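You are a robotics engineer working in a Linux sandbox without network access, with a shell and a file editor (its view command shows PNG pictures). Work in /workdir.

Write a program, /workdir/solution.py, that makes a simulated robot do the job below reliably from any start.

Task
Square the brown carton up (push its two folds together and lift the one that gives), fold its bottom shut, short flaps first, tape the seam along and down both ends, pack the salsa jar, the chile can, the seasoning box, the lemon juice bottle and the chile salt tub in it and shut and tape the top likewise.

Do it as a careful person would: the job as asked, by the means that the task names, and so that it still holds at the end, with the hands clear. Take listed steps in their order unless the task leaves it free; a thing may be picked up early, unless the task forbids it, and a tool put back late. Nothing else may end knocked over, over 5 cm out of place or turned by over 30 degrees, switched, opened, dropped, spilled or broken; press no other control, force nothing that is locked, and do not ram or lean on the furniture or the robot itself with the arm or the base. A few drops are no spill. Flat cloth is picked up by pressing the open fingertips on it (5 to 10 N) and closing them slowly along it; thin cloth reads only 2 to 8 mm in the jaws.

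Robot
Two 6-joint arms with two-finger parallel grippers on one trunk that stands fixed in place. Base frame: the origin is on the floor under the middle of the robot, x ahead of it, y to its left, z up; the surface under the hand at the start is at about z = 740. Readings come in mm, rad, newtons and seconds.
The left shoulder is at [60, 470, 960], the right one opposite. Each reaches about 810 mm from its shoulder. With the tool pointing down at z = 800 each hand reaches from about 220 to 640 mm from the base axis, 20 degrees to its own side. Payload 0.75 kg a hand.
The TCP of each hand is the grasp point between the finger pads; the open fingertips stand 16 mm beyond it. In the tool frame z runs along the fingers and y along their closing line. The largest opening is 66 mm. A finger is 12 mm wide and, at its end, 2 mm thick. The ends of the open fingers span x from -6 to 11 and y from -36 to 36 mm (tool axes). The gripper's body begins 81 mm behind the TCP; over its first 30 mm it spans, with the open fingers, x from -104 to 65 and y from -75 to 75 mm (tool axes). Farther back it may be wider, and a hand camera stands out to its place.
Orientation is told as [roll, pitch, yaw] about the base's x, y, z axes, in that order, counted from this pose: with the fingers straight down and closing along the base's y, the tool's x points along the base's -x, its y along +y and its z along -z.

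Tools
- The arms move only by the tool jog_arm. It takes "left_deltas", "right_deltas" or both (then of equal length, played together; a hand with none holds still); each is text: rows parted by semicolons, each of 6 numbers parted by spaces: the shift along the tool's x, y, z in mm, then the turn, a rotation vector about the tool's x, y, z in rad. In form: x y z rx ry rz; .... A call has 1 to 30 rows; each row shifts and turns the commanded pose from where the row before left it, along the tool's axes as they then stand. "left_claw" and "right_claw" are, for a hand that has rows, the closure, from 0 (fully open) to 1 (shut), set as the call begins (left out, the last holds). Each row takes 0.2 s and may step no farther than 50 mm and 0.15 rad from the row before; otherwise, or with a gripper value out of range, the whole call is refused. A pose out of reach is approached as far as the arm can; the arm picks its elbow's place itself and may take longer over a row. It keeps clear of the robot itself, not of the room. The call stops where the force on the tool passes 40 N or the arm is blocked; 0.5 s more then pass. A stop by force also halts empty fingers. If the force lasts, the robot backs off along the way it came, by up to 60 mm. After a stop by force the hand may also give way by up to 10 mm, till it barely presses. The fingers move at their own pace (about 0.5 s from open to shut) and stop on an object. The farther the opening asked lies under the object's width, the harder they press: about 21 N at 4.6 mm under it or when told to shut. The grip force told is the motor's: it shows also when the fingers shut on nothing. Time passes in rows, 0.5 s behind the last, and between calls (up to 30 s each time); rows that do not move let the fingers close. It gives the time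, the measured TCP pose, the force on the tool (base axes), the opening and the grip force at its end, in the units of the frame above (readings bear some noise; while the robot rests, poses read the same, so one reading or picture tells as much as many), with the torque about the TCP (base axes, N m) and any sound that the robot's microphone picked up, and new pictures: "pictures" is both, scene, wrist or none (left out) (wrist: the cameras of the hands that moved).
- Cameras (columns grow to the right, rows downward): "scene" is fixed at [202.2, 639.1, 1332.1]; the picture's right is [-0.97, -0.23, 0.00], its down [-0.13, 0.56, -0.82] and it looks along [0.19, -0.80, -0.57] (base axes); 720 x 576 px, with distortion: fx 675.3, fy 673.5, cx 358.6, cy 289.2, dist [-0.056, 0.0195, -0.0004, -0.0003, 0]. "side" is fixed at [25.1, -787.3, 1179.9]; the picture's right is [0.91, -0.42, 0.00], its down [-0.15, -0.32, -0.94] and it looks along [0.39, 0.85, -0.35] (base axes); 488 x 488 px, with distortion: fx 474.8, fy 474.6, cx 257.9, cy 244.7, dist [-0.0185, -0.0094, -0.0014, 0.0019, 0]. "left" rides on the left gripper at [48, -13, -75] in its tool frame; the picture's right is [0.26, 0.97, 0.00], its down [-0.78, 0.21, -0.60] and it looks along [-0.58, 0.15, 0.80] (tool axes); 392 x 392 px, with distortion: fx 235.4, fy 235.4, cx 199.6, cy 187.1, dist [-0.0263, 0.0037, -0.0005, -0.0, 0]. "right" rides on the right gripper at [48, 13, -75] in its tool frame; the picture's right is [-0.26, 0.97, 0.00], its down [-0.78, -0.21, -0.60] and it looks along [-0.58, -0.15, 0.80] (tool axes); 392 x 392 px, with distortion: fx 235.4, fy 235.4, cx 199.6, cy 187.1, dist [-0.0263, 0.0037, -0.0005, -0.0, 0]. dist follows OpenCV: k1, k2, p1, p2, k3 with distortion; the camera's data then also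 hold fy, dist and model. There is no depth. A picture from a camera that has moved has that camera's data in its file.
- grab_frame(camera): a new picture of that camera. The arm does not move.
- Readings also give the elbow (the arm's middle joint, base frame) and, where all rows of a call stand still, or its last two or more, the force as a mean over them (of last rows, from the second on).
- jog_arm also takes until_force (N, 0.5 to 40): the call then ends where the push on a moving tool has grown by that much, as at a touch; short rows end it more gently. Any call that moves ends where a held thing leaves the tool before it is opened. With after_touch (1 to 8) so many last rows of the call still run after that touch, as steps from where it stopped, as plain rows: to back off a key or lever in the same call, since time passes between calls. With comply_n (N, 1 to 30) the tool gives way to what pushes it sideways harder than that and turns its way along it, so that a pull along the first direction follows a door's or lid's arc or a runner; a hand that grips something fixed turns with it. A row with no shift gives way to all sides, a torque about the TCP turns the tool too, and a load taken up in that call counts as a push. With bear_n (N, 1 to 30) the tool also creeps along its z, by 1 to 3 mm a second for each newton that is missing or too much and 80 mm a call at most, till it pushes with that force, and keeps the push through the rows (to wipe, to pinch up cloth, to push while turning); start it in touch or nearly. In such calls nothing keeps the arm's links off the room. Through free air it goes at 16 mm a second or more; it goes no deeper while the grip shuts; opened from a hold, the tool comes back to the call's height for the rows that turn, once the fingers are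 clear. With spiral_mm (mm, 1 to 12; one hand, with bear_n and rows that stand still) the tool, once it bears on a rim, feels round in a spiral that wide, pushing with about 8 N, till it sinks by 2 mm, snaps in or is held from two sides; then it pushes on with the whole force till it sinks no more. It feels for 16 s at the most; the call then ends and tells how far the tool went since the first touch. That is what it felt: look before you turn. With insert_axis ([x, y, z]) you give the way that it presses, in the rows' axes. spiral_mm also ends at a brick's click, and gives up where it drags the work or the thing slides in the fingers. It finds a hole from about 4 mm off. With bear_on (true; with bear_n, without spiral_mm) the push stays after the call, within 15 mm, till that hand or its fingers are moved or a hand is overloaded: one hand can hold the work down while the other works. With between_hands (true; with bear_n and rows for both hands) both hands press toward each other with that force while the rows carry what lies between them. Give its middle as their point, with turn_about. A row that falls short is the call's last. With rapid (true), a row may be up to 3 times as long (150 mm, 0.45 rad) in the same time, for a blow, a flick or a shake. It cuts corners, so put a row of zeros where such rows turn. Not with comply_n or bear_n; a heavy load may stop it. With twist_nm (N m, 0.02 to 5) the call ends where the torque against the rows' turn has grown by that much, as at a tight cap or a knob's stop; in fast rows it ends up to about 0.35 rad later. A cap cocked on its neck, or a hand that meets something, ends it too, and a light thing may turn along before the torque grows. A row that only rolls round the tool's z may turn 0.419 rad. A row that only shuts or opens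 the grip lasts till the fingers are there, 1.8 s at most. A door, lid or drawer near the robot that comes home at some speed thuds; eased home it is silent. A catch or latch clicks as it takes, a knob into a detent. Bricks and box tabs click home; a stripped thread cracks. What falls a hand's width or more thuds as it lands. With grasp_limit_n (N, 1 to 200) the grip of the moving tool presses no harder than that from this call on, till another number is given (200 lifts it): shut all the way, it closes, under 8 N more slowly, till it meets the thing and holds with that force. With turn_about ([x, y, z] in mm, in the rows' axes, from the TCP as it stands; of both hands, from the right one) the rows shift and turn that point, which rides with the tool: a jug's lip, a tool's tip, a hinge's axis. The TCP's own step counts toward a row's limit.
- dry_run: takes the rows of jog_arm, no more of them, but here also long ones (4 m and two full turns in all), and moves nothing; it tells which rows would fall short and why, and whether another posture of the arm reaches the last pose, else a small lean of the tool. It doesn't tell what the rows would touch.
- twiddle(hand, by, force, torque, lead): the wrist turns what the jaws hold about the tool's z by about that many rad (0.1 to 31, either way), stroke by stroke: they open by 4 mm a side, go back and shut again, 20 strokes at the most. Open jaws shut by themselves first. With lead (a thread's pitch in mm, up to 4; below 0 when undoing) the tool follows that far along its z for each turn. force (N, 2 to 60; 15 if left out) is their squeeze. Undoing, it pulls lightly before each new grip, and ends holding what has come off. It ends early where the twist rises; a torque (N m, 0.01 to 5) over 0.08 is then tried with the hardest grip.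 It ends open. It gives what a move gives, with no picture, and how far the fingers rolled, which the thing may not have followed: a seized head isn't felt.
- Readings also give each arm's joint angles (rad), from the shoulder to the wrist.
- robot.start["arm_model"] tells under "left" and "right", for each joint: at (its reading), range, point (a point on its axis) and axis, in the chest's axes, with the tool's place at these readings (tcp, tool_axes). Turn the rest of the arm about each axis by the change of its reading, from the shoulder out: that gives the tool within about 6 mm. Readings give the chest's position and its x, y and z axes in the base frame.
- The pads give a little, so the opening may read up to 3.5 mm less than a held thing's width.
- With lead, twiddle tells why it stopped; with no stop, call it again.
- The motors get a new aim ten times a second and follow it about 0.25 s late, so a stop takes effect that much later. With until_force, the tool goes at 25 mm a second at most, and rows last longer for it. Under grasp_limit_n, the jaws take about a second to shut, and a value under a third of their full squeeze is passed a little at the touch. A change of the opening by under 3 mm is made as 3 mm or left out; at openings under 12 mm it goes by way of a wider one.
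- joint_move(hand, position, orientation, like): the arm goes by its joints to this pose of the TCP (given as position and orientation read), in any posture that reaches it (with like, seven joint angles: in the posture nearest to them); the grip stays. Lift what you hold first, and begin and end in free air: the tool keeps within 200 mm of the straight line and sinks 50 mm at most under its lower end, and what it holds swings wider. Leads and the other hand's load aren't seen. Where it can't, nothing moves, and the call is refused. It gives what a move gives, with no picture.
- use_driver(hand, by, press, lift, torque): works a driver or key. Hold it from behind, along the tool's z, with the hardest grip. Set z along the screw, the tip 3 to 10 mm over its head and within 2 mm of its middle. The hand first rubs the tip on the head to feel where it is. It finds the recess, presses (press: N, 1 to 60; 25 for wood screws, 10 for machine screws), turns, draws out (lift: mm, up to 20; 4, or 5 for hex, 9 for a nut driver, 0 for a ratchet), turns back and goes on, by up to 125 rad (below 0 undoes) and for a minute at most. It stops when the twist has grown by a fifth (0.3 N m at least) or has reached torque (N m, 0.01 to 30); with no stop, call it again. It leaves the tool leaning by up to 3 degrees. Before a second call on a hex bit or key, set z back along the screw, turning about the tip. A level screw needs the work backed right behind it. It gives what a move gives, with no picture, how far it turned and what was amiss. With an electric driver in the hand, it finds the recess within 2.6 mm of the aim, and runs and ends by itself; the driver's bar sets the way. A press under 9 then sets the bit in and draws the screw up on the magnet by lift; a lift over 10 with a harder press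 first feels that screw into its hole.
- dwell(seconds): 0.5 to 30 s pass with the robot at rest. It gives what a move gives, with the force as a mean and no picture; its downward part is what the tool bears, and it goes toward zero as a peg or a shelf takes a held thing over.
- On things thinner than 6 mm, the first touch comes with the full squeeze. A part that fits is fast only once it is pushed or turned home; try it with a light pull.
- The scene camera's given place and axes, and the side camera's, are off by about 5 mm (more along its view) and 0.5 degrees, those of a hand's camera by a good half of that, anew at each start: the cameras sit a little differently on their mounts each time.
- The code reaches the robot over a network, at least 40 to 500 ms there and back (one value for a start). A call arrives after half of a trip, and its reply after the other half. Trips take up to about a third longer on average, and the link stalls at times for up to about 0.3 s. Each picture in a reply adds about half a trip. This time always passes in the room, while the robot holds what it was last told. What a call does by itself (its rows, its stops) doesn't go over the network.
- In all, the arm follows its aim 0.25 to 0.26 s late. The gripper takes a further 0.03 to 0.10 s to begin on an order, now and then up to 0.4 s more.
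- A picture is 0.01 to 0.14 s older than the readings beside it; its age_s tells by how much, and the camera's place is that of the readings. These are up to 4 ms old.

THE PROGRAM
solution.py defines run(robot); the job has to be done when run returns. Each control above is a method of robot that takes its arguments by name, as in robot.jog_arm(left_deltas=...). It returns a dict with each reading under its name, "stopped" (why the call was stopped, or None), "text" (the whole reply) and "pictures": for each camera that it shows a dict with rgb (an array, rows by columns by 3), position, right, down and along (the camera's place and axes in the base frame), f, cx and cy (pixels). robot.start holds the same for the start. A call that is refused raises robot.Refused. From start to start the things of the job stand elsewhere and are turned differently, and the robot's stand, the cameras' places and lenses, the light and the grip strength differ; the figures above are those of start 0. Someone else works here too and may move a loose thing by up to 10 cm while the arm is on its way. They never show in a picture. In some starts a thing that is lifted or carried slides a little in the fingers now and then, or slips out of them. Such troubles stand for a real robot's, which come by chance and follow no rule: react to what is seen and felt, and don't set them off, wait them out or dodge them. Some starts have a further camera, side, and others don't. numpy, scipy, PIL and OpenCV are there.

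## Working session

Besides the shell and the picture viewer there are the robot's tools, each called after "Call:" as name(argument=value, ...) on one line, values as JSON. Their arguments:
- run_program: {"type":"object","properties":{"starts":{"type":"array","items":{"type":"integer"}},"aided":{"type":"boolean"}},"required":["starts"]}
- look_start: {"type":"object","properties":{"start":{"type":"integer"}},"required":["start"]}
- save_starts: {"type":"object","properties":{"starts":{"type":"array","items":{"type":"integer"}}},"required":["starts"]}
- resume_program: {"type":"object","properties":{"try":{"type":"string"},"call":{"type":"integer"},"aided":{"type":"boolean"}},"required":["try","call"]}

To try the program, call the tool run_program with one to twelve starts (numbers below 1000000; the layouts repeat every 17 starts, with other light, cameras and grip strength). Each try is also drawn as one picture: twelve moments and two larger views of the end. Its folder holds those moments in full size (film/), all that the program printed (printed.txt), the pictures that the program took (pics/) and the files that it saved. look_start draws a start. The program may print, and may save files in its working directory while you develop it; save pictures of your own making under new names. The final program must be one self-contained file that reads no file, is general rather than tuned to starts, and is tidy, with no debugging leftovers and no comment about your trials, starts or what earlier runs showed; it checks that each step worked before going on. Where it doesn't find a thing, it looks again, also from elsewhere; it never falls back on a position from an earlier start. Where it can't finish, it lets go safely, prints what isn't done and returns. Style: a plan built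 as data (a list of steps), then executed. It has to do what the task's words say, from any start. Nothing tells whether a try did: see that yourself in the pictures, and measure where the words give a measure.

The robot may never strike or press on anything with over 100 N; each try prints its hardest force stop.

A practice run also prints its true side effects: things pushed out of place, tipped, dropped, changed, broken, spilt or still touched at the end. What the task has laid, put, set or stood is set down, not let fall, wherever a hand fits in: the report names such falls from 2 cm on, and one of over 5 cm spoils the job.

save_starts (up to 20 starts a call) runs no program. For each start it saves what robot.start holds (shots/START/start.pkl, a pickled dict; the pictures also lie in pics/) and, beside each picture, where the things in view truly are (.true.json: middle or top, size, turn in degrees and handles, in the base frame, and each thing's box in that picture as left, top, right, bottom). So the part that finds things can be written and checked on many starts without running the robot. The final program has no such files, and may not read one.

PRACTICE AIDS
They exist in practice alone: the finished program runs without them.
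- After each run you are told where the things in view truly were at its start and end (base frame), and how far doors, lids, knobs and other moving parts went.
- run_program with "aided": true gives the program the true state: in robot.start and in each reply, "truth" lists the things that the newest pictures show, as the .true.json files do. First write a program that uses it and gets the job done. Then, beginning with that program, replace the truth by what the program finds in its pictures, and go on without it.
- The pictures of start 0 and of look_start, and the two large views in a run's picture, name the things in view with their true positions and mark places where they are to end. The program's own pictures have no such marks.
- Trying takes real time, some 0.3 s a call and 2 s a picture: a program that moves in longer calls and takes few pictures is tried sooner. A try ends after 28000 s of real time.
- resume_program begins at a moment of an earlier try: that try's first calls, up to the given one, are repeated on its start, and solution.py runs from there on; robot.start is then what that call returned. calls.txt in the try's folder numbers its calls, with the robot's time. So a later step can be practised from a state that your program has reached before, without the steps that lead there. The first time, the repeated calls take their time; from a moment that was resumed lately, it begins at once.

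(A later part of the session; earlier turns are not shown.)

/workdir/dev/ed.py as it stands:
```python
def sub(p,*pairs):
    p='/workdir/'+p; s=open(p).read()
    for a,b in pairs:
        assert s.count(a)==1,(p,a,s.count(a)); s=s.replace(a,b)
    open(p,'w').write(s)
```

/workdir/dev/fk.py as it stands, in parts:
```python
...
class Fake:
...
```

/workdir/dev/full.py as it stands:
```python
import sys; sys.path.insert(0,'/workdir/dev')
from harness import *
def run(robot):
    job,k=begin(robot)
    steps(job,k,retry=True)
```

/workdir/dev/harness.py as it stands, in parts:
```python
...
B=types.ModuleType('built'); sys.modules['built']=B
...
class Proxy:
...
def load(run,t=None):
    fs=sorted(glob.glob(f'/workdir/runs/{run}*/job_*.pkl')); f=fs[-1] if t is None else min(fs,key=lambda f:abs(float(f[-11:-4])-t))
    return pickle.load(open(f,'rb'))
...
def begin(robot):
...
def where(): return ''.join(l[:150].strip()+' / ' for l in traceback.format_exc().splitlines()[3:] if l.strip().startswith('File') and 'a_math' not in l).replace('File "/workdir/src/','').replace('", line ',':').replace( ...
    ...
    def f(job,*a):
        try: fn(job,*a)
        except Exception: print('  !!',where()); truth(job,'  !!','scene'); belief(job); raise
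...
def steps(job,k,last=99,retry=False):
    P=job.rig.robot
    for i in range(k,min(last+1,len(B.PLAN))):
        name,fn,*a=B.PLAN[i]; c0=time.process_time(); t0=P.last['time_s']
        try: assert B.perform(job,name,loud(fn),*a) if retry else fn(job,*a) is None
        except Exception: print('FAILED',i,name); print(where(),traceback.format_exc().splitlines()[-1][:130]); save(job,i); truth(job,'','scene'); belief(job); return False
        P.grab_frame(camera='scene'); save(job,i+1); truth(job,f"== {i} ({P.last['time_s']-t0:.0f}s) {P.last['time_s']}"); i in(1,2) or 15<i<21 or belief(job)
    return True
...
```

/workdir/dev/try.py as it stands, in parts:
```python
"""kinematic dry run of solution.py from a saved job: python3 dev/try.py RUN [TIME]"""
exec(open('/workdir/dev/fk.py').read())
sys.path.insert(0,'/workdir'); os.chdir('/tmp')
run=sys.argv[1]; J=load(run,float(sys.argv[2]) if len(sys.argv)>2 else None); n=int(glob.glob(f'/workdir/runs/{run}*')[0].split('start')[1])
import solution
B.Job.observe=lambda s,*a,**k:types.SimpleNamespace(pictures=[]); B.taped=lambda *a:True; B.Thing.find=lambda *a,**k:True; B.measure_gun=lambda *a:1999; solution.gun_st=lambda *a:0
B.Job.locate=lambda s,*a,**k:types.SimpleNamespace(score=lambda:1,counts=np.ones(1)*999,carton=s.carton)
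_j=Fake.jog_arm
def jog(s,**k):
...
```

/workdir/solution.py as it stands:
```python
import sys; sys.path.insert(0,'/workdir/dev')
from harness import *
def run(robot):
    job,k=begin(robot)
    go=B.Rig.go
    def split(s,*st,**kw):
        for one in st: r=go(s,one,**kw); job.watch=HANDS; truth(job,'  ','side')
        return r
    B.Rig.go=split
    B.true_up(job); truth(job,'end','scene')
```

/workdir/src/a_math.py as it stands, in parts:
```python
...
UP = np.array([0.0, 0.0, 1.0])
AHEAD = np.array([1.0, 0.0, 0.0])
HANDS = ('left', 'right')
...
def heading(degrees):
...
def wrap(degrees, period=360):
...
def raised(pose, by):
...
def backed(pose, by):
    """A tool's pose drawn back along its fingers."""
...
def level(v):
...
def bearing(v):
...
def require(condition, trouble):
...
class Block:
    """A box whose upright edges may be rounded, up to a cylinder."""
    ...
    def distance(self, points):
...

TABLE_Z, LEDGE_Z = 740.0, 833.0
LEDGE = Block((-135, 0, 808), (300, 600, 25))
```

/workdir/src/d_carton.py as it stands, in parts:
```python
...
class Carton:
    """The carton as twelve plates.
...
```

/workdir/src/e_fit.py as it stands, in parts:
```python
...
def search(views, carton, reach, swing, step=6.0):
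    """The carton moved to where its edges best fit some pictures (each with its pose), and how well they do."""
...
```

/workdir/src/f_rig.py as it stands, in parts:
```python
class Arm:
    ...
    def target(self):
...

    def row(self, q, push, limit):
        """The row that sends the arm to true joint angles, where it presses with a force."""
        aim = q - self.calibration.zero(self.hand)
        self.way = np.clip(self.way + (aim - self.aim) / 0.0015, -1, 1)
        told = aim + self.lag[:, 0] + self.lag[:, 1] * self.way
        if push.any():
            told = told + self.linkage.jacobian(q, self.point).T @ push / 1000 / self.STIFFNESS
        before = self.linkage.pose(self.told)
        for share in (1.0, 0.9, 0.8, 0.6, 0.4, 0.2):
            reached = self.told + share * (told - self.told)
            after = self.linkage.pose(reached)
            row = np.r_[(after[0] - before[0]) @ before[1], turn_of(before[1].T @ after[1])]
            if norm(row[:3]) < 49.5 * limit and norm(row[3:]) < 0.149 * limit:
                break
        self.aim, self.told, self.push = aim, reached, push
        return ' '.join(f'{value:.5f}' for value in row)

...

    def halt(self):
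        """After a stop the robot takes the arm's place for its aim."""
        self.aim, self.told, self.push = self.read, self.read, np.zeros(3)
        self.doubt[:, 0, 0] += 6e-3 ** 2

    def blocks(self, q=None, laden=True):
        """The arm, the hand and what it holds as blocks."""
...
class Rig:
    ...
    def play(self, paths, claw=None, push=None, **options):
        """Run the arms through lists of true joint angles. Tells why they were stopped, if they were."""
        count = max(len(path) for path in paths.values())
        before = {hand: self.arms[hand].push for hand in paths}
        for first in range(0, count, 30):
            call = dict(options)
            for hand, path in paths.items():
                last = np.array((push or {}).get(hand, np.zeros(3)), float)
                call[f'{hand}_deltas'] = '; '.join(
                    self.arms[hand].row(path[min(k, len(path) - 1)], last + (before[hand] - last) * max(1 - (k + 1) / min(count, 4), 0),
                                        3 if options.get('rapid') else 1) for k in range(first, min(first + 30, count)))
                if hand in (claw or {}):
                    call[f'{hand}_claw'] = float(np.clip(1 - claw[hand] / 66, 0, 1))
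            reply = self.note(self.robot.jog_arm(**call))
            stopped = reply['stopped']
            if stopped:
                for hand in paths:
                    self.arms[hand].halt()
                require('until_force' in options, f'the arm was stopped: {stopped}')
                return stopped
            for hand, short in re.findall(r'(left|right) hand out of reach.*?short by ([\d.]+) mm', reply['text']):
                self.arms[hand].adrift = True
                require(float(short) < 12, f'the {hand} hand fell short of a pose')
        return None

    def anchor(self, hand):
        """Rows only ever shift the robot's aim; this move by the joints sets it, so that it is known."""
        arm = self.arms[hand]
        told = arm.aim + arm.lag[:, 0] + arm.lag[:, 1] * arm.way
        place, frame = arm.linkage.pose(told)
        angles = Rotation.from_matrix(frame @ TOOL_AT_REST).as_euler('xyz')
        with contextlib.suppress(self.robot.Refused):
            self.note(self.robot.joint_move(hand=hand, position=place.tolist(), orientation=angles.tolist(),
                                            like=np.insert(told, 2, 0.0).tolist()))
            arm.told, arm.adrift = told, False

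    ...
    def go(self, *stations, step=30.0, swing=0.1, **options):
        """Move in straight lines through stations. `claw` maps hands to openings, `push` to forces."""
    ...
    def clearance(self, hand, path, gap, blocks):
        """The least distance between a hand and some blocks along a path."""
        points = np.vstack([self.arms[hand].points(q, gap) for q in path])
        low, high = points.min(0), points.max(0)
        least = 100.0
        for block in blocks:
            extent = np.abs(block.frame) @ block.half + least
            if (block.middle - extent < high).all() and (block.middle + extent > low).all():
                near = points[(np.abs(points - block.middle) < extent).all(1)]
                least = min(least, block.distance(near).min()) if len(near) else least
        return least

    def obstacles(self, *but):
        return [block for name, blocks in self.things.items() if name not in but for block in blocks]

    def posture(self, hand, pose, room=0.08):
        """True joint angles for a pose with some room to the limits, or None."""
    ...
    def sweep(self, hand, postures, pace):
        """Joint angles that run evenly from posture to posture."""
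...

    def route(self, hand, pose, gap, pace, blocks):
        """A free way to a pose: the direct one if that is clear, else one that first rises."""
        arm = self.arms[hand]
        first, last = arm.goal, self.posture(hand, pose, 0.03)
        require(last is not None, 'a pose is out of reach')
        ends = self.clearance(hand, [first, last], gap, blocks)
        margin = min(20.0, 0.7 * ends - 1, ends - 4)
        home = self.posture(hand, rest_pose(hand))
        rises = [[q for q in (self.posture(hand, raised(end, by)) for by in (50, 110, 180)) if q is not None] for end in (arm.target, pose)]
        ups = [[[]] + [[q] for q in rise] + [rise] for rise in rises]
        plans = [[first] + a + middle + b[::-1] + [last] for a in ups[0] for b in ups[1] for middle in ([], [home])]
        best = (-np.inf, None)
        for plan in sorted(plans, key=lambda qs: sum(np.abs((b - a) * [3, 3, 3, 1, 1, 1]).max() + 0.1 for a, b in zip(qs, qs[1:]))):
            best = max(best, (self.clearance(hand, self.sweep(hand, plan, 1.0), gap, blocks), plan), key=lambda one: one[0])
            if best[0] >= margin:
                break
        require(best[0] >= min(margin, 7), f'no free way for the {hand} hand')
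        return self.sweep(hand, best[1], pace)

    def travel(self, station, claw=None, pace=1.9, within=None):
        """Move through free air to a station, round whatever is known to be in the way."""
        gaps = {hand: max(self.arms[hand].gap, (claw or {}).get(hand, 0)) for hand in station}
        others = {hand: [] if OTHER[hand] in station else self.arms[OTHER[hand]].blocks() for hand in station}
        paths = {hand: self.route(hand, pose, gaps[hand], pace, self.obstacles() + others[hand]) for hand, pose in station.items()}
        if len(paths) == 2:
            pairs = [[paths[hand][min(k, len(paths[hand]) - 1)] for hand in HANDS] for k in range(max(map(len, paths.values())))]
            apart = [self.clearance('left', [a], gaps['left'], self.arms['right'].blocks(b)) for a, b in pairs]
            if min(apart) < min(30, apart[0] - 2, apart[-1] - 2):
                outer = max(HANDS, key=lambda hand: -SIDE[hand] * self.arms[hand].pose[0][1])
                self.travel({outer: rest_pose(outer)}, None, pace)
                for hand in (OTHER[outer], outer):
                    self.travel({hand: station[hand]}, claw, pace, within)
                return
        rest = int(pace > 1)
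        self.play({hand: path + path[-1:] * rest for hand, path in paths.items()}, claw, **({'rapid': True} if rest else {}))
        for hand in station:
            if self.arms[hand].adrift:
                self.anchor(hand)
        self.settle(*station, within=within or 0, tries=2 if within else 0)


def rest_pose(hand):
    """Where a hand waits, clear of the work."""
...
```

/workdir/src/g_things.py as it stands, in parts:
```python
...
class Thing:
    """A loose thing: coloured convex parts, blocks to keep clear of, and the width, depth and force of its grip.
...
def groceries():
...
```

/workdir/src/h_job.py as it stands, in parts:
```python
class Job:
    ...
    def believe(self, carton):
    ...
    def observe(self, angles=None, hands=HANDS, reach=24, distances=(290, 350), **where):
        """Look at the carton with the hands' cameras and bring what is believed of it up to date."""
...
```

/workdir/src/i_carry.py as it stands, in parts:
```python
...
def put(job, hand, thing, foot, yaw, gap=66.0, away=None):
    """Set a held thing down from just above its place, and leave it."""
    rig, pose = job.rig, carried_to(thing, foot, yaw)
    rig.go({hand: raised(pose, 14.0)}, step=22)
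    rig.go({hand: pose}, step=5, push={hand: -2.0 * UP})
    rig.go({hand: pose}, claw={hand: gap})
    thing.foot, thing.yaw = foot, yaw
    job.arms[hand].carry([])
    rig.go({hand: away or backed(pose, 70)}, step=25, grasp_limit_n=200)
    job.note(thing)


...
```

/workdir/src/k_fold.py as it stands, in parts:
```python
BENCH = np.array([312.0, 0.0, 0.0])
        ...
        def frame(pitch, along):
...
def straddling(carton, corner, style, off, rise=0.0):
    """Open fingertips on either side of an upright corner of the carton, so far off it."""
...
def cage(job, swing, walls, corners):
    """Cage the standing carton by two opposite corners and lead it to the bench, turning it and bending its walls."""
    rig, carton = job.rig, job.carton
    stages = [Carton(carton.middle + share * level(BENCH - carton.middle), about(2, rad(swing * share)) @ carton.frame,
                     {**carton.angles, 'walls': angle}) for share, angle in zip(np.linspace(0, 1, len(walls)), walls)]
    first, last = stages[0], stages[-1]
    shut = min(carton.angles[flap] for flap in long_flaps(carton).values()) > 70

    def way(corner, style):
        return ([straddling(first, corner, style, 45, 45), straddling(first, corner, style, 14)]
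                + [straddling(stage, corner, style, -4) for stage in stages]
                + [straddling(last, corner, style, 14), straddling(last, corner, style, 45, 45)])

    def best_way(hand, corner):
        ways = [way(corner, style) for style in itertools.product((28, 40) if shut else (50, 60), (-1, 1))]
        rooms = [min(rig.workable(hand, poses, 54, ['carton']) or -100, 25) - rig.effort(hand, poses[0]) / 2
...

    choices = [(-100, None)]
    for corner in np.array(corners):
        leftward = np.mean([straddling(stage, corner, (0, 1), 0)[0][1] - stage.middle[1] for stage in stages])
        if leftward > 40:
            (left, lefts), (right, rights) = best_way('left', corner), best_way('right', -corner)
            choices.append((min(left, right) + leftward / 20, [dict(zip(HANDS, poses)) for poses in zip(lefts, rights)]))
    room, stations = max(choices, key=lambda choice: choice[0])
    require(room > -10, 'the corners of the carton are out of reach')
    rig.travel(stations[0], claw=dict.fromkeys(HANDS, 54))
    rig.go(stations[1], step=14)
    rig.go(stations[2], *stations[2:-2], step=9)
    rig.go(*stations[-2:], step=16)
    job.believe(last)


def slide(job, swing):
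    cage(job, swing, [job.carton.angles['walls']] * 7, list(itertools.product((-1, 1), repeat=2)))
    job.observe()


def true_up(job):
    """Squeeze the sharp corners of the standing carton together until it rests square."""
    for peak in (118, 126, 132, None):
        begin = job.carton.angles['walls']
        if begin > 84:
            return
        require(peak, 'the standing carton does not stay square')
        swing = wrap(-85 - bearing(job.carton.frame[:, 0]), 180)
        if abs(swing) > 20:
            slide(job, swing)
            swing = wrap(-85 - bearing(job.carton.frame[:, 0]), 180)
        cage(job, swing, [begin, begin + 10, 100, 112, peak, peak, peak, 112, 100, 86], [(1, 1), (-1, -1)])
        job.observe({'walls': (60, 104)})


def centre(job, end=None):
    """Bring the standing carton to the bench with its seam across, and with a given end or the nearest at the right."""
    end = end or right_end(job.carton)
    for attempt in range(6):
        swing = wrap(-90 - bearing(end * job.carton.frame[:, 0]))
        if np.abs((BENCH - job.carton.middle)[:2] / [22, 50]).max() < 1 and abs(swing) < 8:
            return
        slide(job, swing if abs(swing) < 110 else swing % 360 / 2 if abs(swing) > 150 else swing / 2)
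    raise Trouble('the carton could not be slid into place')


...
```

```bash
cd /workdir && cp -r src /tmp/src_119 && cat > /tmp/e.py <<'E'
exec(open('/workdir/dev/ed.py').read())
s=open('src/f_rig.py').read()
a=s.index("    def route(self"); b=s.index("        if len(paths) == 2:")
s=s[:a]+'''    def route(self, hand, pose, gap, pace, things):
        """A way to a pose that keeps clear of some things: the direct one, else a longer one, else the freest one slowly."""
        arm = self.arms[hand]
        first, last = arm.goal, self.posture(hand, pose, 0.03)
        require(last is not None, 'a pose is out of reach')

        def rooms(begin, path):
            points = np.vstack([arm.points(q, arm.gap) for q in begin] + [arm.points(q, gap) for q in path])
            return np.array([least_distance(points, blocks, 32.0) for blocks in things])

        ends = rooms([first], [last])
        margins = np.minimum(np.minimum(0.7 * ends - 1, ends - 4), 20)
        home, ups, tried = self.posture(hand, rest_pose(hand)), [], []
        for end in (arm.target, pose):
            back, *rise = (self.posture(hand, via) for via in (backed(end, 70), *(raised(end, by) for by in (50, 110, 180))))
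            rise = [q for q in rise if q is not None]
            ups.append([[], rise] + [[q] for q in (*rise, back) if q is not None])
        plans = [[first] + a + middle + b[::-1] + [last] for a in ups[0] for b in ups[1] for middle in ([], [home])]
        for plan in sorted(plans, key=lambda qs: sum(np.abs((b - a) * [3, 3, 3, 1, 1, 1]).max() + 0.1 for a, b in zip(qs, qs[1:]))):
            path = self.sweep(hand, plan, 1.0)
            room = rooms(path[:5], path)
            if (room >= margins).all():
                return self.sweep(hand, plan, pace)
            if (room >= np.minimum(margins, 5)).all():
                tried.append((room[room < margins].min(), plan))
        require(tried, f'no free way for the {hand} hand')
        return self.sweep(hand, max(tried, key=lambda one: one[0])[1], min(pace, 0.8))

    def travel(self, station, claw=None, pace=1.9, within=None):
        """Move through free air to a station, round whatever is known to be in the way."""
        gaps = {hand: (claw or {}).get(hand, self.arms[hand].gap) for hand in station}
        things = [*self.things.values()] + [self.arms[hand].blocks() for hand in HANDS if hand not in station]
        paths = {hand: self.route(hand, pose, gaps[hand], pace, things) for hand, pose in station.items()}
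'''+s[b:]
a=s.index("        points = np.vstack([self.arms[hand].points(q, gap) for q in path])"); b=s.index("    def obstacles")
s=s[:a]+"        return least_distance(np.vstack([self.arms[hand].points(q, gap) for q in path]), blocks)\n\n"+s[b:]
open('src/f_rig.py','w').write(s)
sub('src/a_math.py',("""

TABLE_Z, LEDGE_Z""",'''

def least_distance(points, blocks, least=100.0):
    """The least distance between some points and some blocks, if it is under a bound; else that bound."""
    low, high = points.min(0), points.max(0)
    for block in blocks:
        extent = np.abs(block.frame) @ block.half + max(least, 0)
        if (block.middle - extent < high).all() and (block.middle + extent > low).all():
            near = points[(np.abs(points - block.middle) < extent).all(1)]
            least = min(least, block.distance(near).min()) if len(near) else least
    return least


TABLE_Z, LEDGE_Z'''))
sub('src/f_rig.py',
('''    def row(self, q, push, limit):''','''    def steady(self):
        """What the arm must be told to stay at its aim in free air."""
        return self.aim + self.lag[:, 0] + self.lag[:, 1] * self.way

    def row(self, q, push, limit):'''),
('''        self.way = np.clip(self.way + (aim - self.aim) / 0.0015, -1, 1)
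        told = aim + self.lag[:, 0] + self.lag[:, 1] * self.way
''','''        self.way = np.clip(self.way + (aim - self.aim) / 0.0015, -1, 1)
        self.aim, self.push = aim, push
        told = self.steady()
'''),
("        self.aim, self.told, self.push = aim, reached, push\n","        self.told = reached\n"),
('''    def halt(self):
        """After a stop the robot takes the arm's place for its aim."""
        self.aim, self.told, self.push = self.read, self.read, np.zeros(3)
''','''    def halt(self, slack):
        """Note that the arm has stopped on its way; it is slack if the robot has taken its place for what it was told."""
        self.aim, self.push, self.adrift = self.read, np.zeros(3), True
        self.told = self.read if slack else self.steady()
'''),
('''            if stopped:
                for hand in paths:
                    self.arms[hand].halt()
                require('until_force' in options, f'the arm was stopped: {stopped}')
                return stopped
            for hand, short in re.findall(r'(left|right) hand out of reach.*?short by ([\\d.]+) mm', reply['text']):
                self.arms[hand].adrift = True
                require(float(short) < 12, f'the {hand} hand fell short of a pose')
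        return None
''','''            short = re.search(r'hand out of reach.*?row (\\d+).*?short by ([\\d.]+) mm', reply['text'])
            if stopped or short:
                for hand in paths:
                    self.arms[hand].halt(slack=bool(stopped))
                require(not stopped or 'until_force' in options, f'the arm was stopped: {stopped}')
                require(stopped or (count - first - int(short[1]) < 3 and float(short[2]) < 12), 'a hand fell short of a pose')
                return
'''),
('''"""Run the arms through lists of true joint angles. Tells why they were stopped, if they were."""''','''"""Run the arms through lists of true joint angles."""'''),
("        told = arm.aim + arm.lag[:, 0] + arm.lag[:, 1] * arm.way\n","        told = arm.steady()\n"))
sub('src/i_carry.py',
('''    rig.go({hand: raised(pose, 14.0)}, step=22)
    rig.go({hand: pose}, step=5, push={hand: -2.0 * UP})
    rig.go({hand: pose}, claw={hand: gap})
''','''    rig.go({hand: raised(pose, 22.0)}, step=22)
    rig.go({hand: pose}, step=3, push={hand: -2.0 * UP}, until_force=14)
    rig.go({hand: job.arms[hand].target}, claw={hand: gap})
'''))
sub('src/k_fold.py',
('''    """Cage the standing carton by two opposite corners and lead it to the bench, turning it and bending its walls."""
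    rig, carton = job.rig, job.carton
    stages = [Carton(carton.middle + share * level(BENCH - carton.middle),''','''    """Cage the standing carton by two opposite corners and lead it to the bench, turning it and bending its walls.

    Tells whether its corners were in reach. A low carton that ends lengthwise is kept farther from the ledge.
    """
    rig, carton = job.rig, job.carton
    goal = BENCH + 16 * (carton.middle[2] < LEDGE_Z) * abs(heading(bearing(carton.frame[:, 0]) + swing)[0]) * AHEAD
    stages = [Carton(carton.middle + share * level(goal - carton.middle),'''),
("[straddling(last, corner, style, 14), straddling(last, corner, style, 45, 45)]","[straddling(last, corner, style, 12, 8), straddling(last, corner, style, 45, 55)]"),
("    require(room > -10, 'the corners of the carton are out of reach')\n","    if room < -10:\n        return False\n"),
('''    job.believe(last)


def slide(job, swing):
    cage(job, swing, [job.carton.angles['walls']] * 7, list(itertools.product((-1, 1), repeat=2)))
    job.observe()
''','''    job.believe(last)
    return True


def slide(job, swing):
    """Lead the standing carton to the bench and turn it by a swing, or by as much of it as the hands reach."""
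    corners, walls = list(itertools.product((-1, 1), repeat=2)), [job.carton.angles['walls']] * 7
    require(any(cage(job, share * swing, walls, corners) for share in (1, 0.85, 0.6, 0.3, 0.15, 0)), 'the carton is out of reach')
    job.observe()
'''),
('''        cage(job, swing, [begin, begin + 10, 100, 112, peak, peak, peak, 112, 100, 86], [(1, 1), (-1, -1)])
''','''        walls = [begin, begin + 10, 100, 112, peak, peak, peak, 112, 100, 86]
        require(cage(job, swing, walls, [(1, 1), (-1, -1)]), 'the sharp corners of the carton are out of reach')
'''),
("    for attempt in range(6):\n        swing = wrap(-90","    for attempt in range(8):\n        swing = wrap(-90"))
E
python3 /tmp/e.py; grep -n "= rig.go\|= job.rig.go\|if rig.go\|= rig.shift\|if rig.shift\|until_force\|return self.play\|return self.go\|adrift" src/*.py; cat src/l_tape.py
```

```text
src/f_rig.py:9:        self.way, self.push, self.adrift = np.zeros(6), np.zeros(3), False
src/f_rig.py:78:        self.aim, self.push, self.adrift = self.read, np.zeros(3), True
src/f_rig.py:149:                require(not stopped or 'until_force' in options, f'the arm was stopped: {stopped}')
src/f_rig.py:162:            arm.told, arm.adrift = told, False
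src/f_rig.py:183:        return self.play(paths, **options)
src/f_rig.py:186:        return self.go({hand: raised(self.arms[hand].target, by) for hand, by in shifts.items()}, **options)
src/f_rig.py:190:        return self.play(paths, claw=openings, push={hand: self.arms[hand].push for hand in openings}, **options)
src/f_rig.py:290:            if self.arms[hand].adrift:
src/i_carry.py:109:    rig.go({hand: pose}, step=3, push={hand: -2.0 * UP}, until_force=14)
src/y_recover.py:8:                rig.go({hand: raised(arm.pose, -depth)}, step=5, until_force=8)
GUN_GRIP, GUN_ROLLER = np.array([-93.8, -16.9, 29.0]), np.array([141.5, -50.5, 29.0])
GUN_ROLL, GUN_SEAT = (36.0, 8.5), np.array([3.0, 3.0, 15.0, 0.0, 0.0, 0.0])
GUN_IN_LINE = np.array([[0.0, 0.0, -1.0], [0.0, 1.0, 0.0], [1.0, 0.0, 0.0]])


def gun_grasp(gun):
    frame = about(2, rad(gun.yaw))
    return gun.foot + frame @ GUN_GRIP + 6 * UP, axes(-UP, x=-frame[:, 0])


def gun_hold(pivot, rock, slip, twist=0.0, x=0.0, y=0.0):
    """The gun's origin and axes in the tool's, when it has swung, rocked and slid so far from lying along the fingers."""
    frame = about(1, rad(pivot)) @ about(0, rad(rock)) @ about(2, rad(twist)) @ GUN_IN_LINE
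    return np.array([x, y, 8.0]) - frame @ (GUN_GRIP + [8 - slip, 0, 0]), frame


def carry_gun(job, values):
    job.gun.seat, job.gun.hold = np.array(values, float), gun_hold(*values)
    origin, frame = job.gun.hold
    job.arms['right'].carry([solid.moved(origin, frame) for solid in job.gun.solids], origin + frame @ GUN_ROLLER)


def measure_gun(job, pictures):
    """See from its red and orange parts how the gun sits in the fingers."""
    place, frame = job.arms['right'].pose
    parts = [('red', Block((-65, -17, 29), (40, 9, 14)).corners()), ('orange', lathe((54, 5), (54, 53), at=GUN_ROLL)),
             ('orange', np.vstack([lathe((12, 5), (12, 53), at=GUN_ROLLER[:2]), [(108, -10, 5), (108, -10, 53)]])),
             ('red', lathe((38, 54), at=GUN_ROLL))]
    views = []
    for picture, pose in job.views(pictures):
        shares = {colour: picture.share(colour) for colour in ('red', 'orange')}
        other = (1 - np.maximum(*shares.values())) * (picture.blind == 0)
        facing = (pose[0] - place) @ frame @ job.gun.hold[1][:, 2] > 60
        views.append((picture, pose, parts[:3 + int(facing)], {colour: row_sums(share - other) for colour, share in shares.items()}))

    def misfit(values):
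        origin, axes_in_tool = gun_hold(*values)
        total = 25 * np.sum(((values - GUN_SEAT) / [12, 6, 14, 2, 4, 3]) ** 2)
        for picture, pose, shown, sums in views:
            for colour, points in shown:
                pixels = picture.project(place + (origin + points @ axes_in_tool.T) @ frame.T, pose)[0]
                total -= sum_within(sums[colour], pixels)
        return total

    best = job.gun.seat
    for size in (6.0, 2.0):
        found = minimize(misfit, best, method='Nelder-Mead', options={
            'initial_simplex': best + np.vstack([np.zeros(6), size * np.eye(6)]), 'xatol': 0.1, 'fatol': 2, 'maxfev': 400})
        best = found.x
    carry_gun(job, best)
    return -found.fun / len(views)


def sight_gun(job):
    """Hold the gun over the carton and look at both."""
    rig = job.rig
    rig.travel(rolling(job, 75, 70, 45), pace=0.8)
    place, frame = job.arms['right'].pose
    at = place + frame @ (job.gun.hold[0] + job.gun.hold[1] @ [*GUN_ROLL, 29])
    pictures = job.look({'left': job.viewpoint('left', at, 350, (108, 120), (25, 37), (150, 180, 210))})
    pictures += job.look({'left': job.viewpoint('left', at + (job.carton.middle - at) / 5, 330, (58, 68), (25, 37), range(120, 300, 30))})
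    score = measure_gun(job, pictures)
    require(score > 300, 'the tape gun is not in the hand')
    job.accept(job.locate(pictures, {}, 12))


def take_gun(job):
    """Take the lying gun by its handle, raise it about its nose, and let it swing down in line with the fingers."""
    rig, gun = job.rig, job.gun
    pick(job, gun, lambda: ('right', gun_grasp(gun)))
    (place, frame), ahead = job.arms['right'].target, heading(gun.yaw)
    job.arms['right'].carry([])
    rig.go(*[{'right': (place + 246 * (ahead + mix(-ahead, UP, angle)) - angle / 2 * ahead, frame)} for angle in (15, 30, 45, 62)], step=15)
    rig.shift({'right': 85 * UP - 10 * ahead}, step=15)
    rig.claw({'right': 0}, rows=6, grasp_limit_n=13)
    rig.claw({'right': 0}, rows=3, grasp_limit_n=200)
    require(job.arms['right'].gap > 12, 'the tape gun is not in the hand')
    carry_gun(job, GUN_SEAT)


def lay_gun(job):
    """Set the gun's nose on the table where it lay, and let it turn in the fingers till it lies there again."""
    rig, gun = job.rig, job.gun
    foot, yaw = job.gun_home
    grip, nose, flat = GUN_GRIP + [8 - gun.seat[2], 0, 0], np.array([153.0, 0.0, 4.0]), about(2, rad(yaw))

    def laying(slope, lean, height=0.0):
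        place = foot + flat @ (nose + about(1, rad(slope)) @ (grip - nose)) + height * UP
        return {'right': backed((place, axes(mix(-UP, flat[:, 0], lean), y=flat[:, 1])), 8)}

    rig.travel(laying(66, 26, 35), pace=0.8)
    rig.go(laying(66, 26, 8), laying(60, 26), laying(52, 24), step=8)
    rig.go(laying(40, 18), laying(28, 10), laying(16, 3), laying(7, 0), step=16, claw={'right': 0}, grasp_limit_n=15)
    rig.go(laying(0, 0), step=8)
    rig.claw({'right': 66}, grasp_limit_n=200)
    job.arms['right'].carry([])
    gun.foot, gun.yaw = foot, yaw
    rig.shift({'right': 80.0})
    if not gun.find(job.views([rig.picture('right')]), near=foot):
        job.seek([gun], foot)
    job.note(gun)


def rolling(job, at, height, pitch, across=0.0):
    """The tool's pose that has the gun's roller so far along the seam and so high over it, the handle leading."""
    middle, along, far = standing(job.carton)
    frame = axes(far, x=mix(-UP, -along, pitch)) @ job.gun.hold[1].T
    return {'right': (middle + at * along + across * far + (55 + height) * UP - frame @ job.arms['right'].point, frame)}


class Stroke:
    """The gun's roller on its way over the carton; places are along the seam, over the top and across the seam."""
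    TOP, WALL = 12.0, 121.0

    def __init__(self, job, across):
        self.job, self.rig, self.arm = job, job.rig, job.arms['right']
        middle, along, far = standing(job.carton)
        self.origin, self.ways = middle + 55 * UP, np.array([along, UP, far])
        self.across, self.bias = across, np.zeros(3)

    def to(self, at, height, pitch, inward=0.0, down=0.0):
        """Roll to a place, pressing with so many newtons; returns by how much the roller misses it."""
        aim = np.array([at, height, self.across]) + self.bias
        self.rig.go(rolling(self.job, *aim[:2], pitch, aim[2]), step=6, swing=0.07,
                    push={'right': -inward * self.ways[0] - down * UP})
        place, frame = self.arm.pose
        reached = self.ways @ (place + frame @ self.arm.point - self.origin)
        self.bias[2] = np.clip(self.bias[2] - 0.5 * (reached[2] - self.across), -10, 10)
        return reached - aim

    def on_top(self, at, pitch):
        miss = self.to(at, self.TOP, pitch, down=8)[1]
        self.bias[1] = np.clip(self.bias[1] + 0.6 * miss, -5, 6)

    def on_wall(self, height):
        miss = self.to(self.WALL - 8, height, 66, inward=8)[0] - 8
        self.bias[0] = np.clip(self.bias[0] + 0.8 * miss, -12, 10)

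    def rock(self, angle):
        """Note that the gun has rocked to one end of its play in the fingers."""
        self.job.gun.seat[1] = angle
        carry_gun(self.job, self.job.gun.seat)


def run_tape(job, across):
    """Lay a strip from the middle of the seam to its right end and down the wall, and cut it on the blade."""
    rig, stroke = job.rig, Stroke(job, across)
    stroke.rock(-1.0)
    rig.go(rolling(job, -24, 44, 40), step=20)
    rig.settle('right')
    for at, pitch in ((-24, 40), (-21, 40), (15, 40), (60, 42), (100, 44)):
        stroke.on_top(at, pitch)
    stroke.bias[1] = 0
    stroke.rock(3.5)
    for at, height, pitch in ((96, 15, 48), (134, 13, 60), (134, -22, 66)):
        stroke.to(at, height, pitch)
    stroke.rock(7.8)
    for height in (-31, -35, -50):
        stroke.on_wall(height)
    stroke.to(stroke.WALL - 3, -48, 48, inward=4)
    stroke.to(stroke.WALL - 2, -44, 29, inward=3)
    rig.go(rolling(job, 145, -40, 30), rolling(job, 155, 70, 40), step=12)


def taped(job, pictures):
    """Whether pictures show tape on both long flaps from the middle to the right end, and on the wall under it."""
    middle, along, far = standing(job.carton)
    spots = [(middle + at * along + 57 * UP, UP) for at in range(0, 100, 12)]
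    spots += [(middle + 109 * along + height * UP, along) for height in (40, 30, 20)]
    gains = []
    for (spot, face), side in itertools.product(spots, (-1, 1)):
        found = []
        for picture, pose in job.views(pictures):
            pixels, depth = picture.project(spot + side * np.outer([9, 13, 40, 52], far), pose)
            if picture.shows(pixels, depth).all() and unit(pose[0] - spot) @ face > 0.3:
                warmth = picture.sample(picture.tones, pixels[None])[0][:, 1:].sum(1)
                found.append(warmth[:2].mean() - warmth[2:].mean())
        gains.append(max(found, default=np.nan))
    return np.nanmin(gains) > 0.3 and np.isfinite(gains[-6:]).sum() > 2


def tape_half(job):
    """Hold the long flaps shut and tape them from the middle to the right end and down the wall."""
    rig, flaps = job.rig, list(long_flaps(job.carton).values())
    for across in (0, 0, -6, 6):
        centre(job)
        take_gun(job)
        sight_gun(job)
        hold_shut(job)
        run_tape(job, across)
        rig.shift({'left': 60.0})
        lay_gun(job)
        end = job.carton.middle + 70 * standing(job.carton)[1] + 30 * UP
        pictures = job.look({hand: job.viewpoint(hand, job.carton.middle) for hand in HANDS})
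        pictures += job.look({'right': job.viewpoint('right', end, 270, (75, 90, 105), (32, 42))})
        if job.accept(job.locate(pictures, {}, 24)) and taped(job, pictures):
            job.taped_end = right_end(job.carton)
            return
        job.observe(dict.fromkeys(flaps, (30, 92)))
        if min(job.carton.angles[flap] for flap in flaps) < 40:
            fold_long_flaps(job)
    raise Trouble('the tape does not take')
```

```bash
cd /workdir && cat > dev/routes.py <<'E'
"""dry run with all looks; prints slow routes and failures: python3 dev/routes.py RUN_start FIRSTSTEP LASTSTEP"""
exec(open('/workdir/dev/fk.py').read())
os.chdir('/tmp'); run=sys.argv[1]; n=int(run.split('start')[1]); first,last=int(sys.argv[2]),int(sys.argv[3])
J=[j for j in (pickle.load(open(f,'rb')) for f in sorted(glob.glob(f'/workdir/runs/{run}/job_*.pkl'))) if j[1]==first][0]
B.taped=lambda *a:True; B.Thing.find=lambda *a,**k:True; B.measure_gun=lambda *a:1999; B.Rig.picture=lambda *a:None; B.Job.views=lambda *a:[]
B.Job.locate=lambda s,*a,**k:types.SimpleNamespace(score=lambda:1,counts=np.ones(1)*999,carton=s.carton)
_j=Fake.jog_arm
def jog(s,**k):
    g={h:s.r[h+'_finger_gap'] for h in HANDS}; _j(s,**k); job=J[0]
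    for h in HANDS:
        if k.get(h+'_claw')==1:
            a=job.arms[h]
            if a.cargo or k.get('grasp_limit_n') in(13,15,200): s.r[h+'_finger_gap']=g[h]
            for t in [job.gun,*job.groceries.values()]:
                if t.name in job.rig.things and min(b.distance(a.target[0]) for b in t.blocks())<3: s.r[h+'_finger_gap']=t.grip
            if k.get('right_deltas','').count(';')==1 and 'left_deltas' not in k and s.r[h+'_finger_gap']==0: s.r[h+'_finger_gap']=3
    return dict(s.r)
Fake.jog_arm=jog
rt=B.Rig.route; sw=B.Rig.sweep; N=[0,0,0]
def sweep(s,h,plan,pace): N[0]+=1; N[1]=pace; N[2]=plan; return sw(s,h,plan,pace)
def route(s,h,pose,gap,pace,things):
    N[0]=0; c=time.process_time(); r=rt(s,h,pose,gap,pace,things)
    if N[0]>30:
        P=np.vstack([s.arms[h].points(q,gap) for q in r]); d=[B.least_distance(P,b) for b in things]; i=int(np.argmin(d))
        print('  ',[f'{f.name}' for f in traceback.extract_stack() if 'src' in f.filename and 'f_rig' not in f.filename][-3:],h,'plans',N[0],'pace',N[1],'rows',len(r),(list(s.things)+['arm'])[i],'%.0f'%d[i],'cpu %.1f'%(time.process_time()-c))
    return r
B.Rig.sweep=sweep; B.Rig.route=route
rob=Fake(n,J); job,k=begin(rob); job.rig.things.setdefault('shoulders',[B.Block(a.linkage.shoulder-60*UP,(48,48,115),rounding=48) for a in job.arms.values()])
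t0=rob.r['time_s']
for i in range(first,min(last+1,27)):
    name,fn,*a=B.PLAN[i]
    try: fn(job,*a)
    except Exception: print('FAILED',i,name,where(),traceback.format_exc().splitlines()[-1][:130]); break
print(run,'to',i,'sim %.0f cpu %.0f'%(rob.r['time_s']-t0,time.process_time()))
E
(timeout 280 python3 dev/routes.py 119_start13 5 26; timeout 200 python3 dev/routes.py 119_start13 2 3; timeout 60 python3 dev/routes.py 119_start12 25 25) > /tmp/o1 2>&1 & (timeout 280 python3 dev/routes.py 119_start10 5 26; timeout 200 python3 dev/routes.py 119_start11 2 3) > /tmp/o2 2>&1; wait; cat /tmp/o1 /tmp/o2
```

```text
FAILED 19 pack the lemon juice bottle n_pack:89, in pack / i_carry:76, in pick / i_fallen:63, in find_again / h_job:113, in seek / h_job:90, in likeliest / h_job:79, in floor_under /  TypeError: 'NoneType' object is not subscriptable
119_start13 to 19 sim 461 cpu 6
FAILED 2 make room on the table i_carry:167, in clear_table / i_carry:156, in park / i_carry:76, in pick / i_fallen:63, in find_again / h_job:113, in seek / h_job:90, in likeliest / h_job:79, in floor_under /  TypeError: 'NoneType' object is not subscriptable
119_start13 to 2 sim 87 cpu 4
119_start12 to 25 sim 35 cpu 1
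FAILED 19 pack the lemon juice bottle n_pack:89, in pack / i_carry:76, in pick / i_fallen:63, in find_again / h_job:113, in seek / h_job:90, in likeliest / h_job:79, in floor_under /  TypeError: 'NoneType' object is not subscriptable
119_start10 to 19 sim 466 cpu 6
FAILED 2 make room on the table i_carry:167, in clear_table / i_carry:156, in park / i_carry:76, in pick / i_fallen:63, in find_again / h_job:113, in seek / h_job:90, in likeliest / h_job:79, in floor_under /  TypeError: 'NoneType' object is not subscriptable
119_start11 to 2 sim 38 cpu 3
```

```bash
cd /workdir && sed -i 's/for b in t.blocks())<3/for b in t.blocks())<6/' dev/routes.py dev/try.py; sed -i 's/if N\[0\]>30:/if N[0]>12:/' dev/routes.py; (for r in 119_start13 119_start12 116_start6; do timeout 100 python3 dev/routes.py $r 5 26; timeout 60 python3 dev/routes.py $r 2 3; done) > /tmp/o1 2>&1 & (for r in 119_start10 119_start11 118_start9 116_start8; do timeout 100 python3 dev/routes.py $r 5 26; timeout 60 python3 dev/routes.py $r 2 3; done) > /tmp/o2 2>&1; wait; cat /tmp/o1 /tmp/o2
```

```text
   ['pack'] right plans 25 pace 0.85 rows 47 unknown 15 cpu 1.0
119_start13 to 26 sim 763 cpu 9
119_start13 to 3 sim 108 cpu 5
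   ['pack'] right plans 21 pace 0.85 rows 26 carton 22 cpu 0.5
   ['pack'] right plans 20 pace 0.85 rows 44 unknown 15 cpu 0.8
119_start12 to 26 sim 771 cpu 9
119_start12 to 3 sim 75 cpu 3
   ['pack'] right plans 21 pace 0.85 rows 44 unknown 15 cpu 0.8
116_start6 to 26 sim 765 cpu 9
116_start6 to 3 sim 96 cpu 5
   ['pack'] right plans 23 pace 0.85 rows 59 carton 18 cpu 0.5
119_start10 to 26 sim 774 cpu 8
   ['clear_table', 'park', 'set_aside'] left plans 13 pace 0.85 rows 36 ledge 30 cpu 0.4
119_start10 to 3 sim 98 cpu 4
   ['pack'] right plans 14 pace 0.85 rows 28 unknown 24 cpu 0.3
119_start11 to 26 sim 775 cpu 8
119_start11 to 3 sim 96 cpu 4
   ['pack'] left plans 15 pace 0.85 rows 22 carton 9 cpu 0.3
   ['pack'] right plans 23 pace 0.85 rows 49 carton 24 cpu 0.8
   ['pack'] right plans 17 pace 0.85 rows 54 carton 26 cpu 0.4
118_start9 to 26 sim 772 cpu 9
118_start9 to 3 sim 55 cpu 2
   ['pack'] right plans 20 pace 0.85 rows 37 carton 22 cpu 0.6
   ['pack'] right plans 20 pace 0.85 rows 33 unknown 13 cpu 0.5
116_start8 to 26 sim 768 cpu 9
116_start8 to 3 sim 78 cpu 3
```

```bash
cd /workdir; cat dev/reach.py; (timeout 250 python3 dev/reach.py 119_start12 979 0 "(25,)" > /tmp/o1 2>&1 & timeout 250 python3 dev/reach.py 119_start10 940 0 "(25,)" > /tmp/o2 2>&1; wait); tail -12 /tmp/o1 /tmp/o2 2>/dev/null || (tail -n 12 /tmp/o1; tail -n 12 /tmp/o2)
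```

```text
"""every step from the corners of centre()'s tolerance: python3 dev/reach.py RUN TIME PART"""
src=open('/workdir/dev/try.py').read(); exec(src[:src.index('solution.run')].replace('import solution','solution=types.SimpleNamespace()'))
import itertools
job,k,_=J; J=list(J); job.believe(job.carton.set({'walls':89.0})); part=int(sys.argv[3])
for t in B.groceries(): g=job.groceries[t.name]; g.squeeze=t.squeeze
for i in range(k,max(eval(sys.argv[4]))+1):
    name,fn,*a=B.PLAN[i]; job.rig.robot=None; blob=pickle.dumps(job); o=''
    corners=[c for c in itertools.product((-21,21),(-49,49),(-7.9,7.9)) if (c[0]>0)==part] if i in eval(sys.argv[4]) else []
    for dx,dy,dw in corners+[(0,0,0)]:
        job=J[0]=pickle.loads(blob); job.rig.robot=Proxy(Fake(n,J)); c=job.carton
        job.believe(c.changed({'x':312+dx-c.middle[0],'y':dy-c.middle[1],'yaw':wrap(-90+dw-bearing(c.frame[:,0]),180)}))
        try: fn(job,*a)
        except Exception as e: o+=f"\n    {dx},{dy},{dw} {where()[-110:]} {e}"
    print(i,name,o,flush=True)
25 turn the carton round 
25 turn the carton round 
```

```bash
cd /workdir && (timeout 250 python3 dev/reach.py 119_start12 979 1 "(25,)" > /tmp/o1 2>&1 & timeout 250 python3 dev/reach.py 119_start10 940 1 "(25,)" > /tmp/o2 2>&1; wait); cat /tmp/o1 /tmp/o2; cp dev/full.py solution.py
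```

```text
25 turn the carton round 
25 turn the carton round 
```

```bash
cd /workdir && cat > dev/full.py <<'E'
import sys,io; sys.path.insert(0,'/workdir/dev')
from harness import *
def run(robot):
    out=sys.stdout; sys.stdout=open('full.txt','w')
    try: job,k=begin(robot); steps(job,k,retry=True)
    finally:
        sys.stdout.close(); sys.stdout=out; L=open('full.txt').read().splitlines()
        print('\n'.join(l[:170] for l in L if not l.startswith(('==','   b','  gun')) and not l.endswith('True')))
        print(' '.join(l.split()[1]+':'+l.split()[2][1:-2] for l in L if l.startswith('==')))
E
cp dev/full.py solution.py
```

```text
(no output)
```

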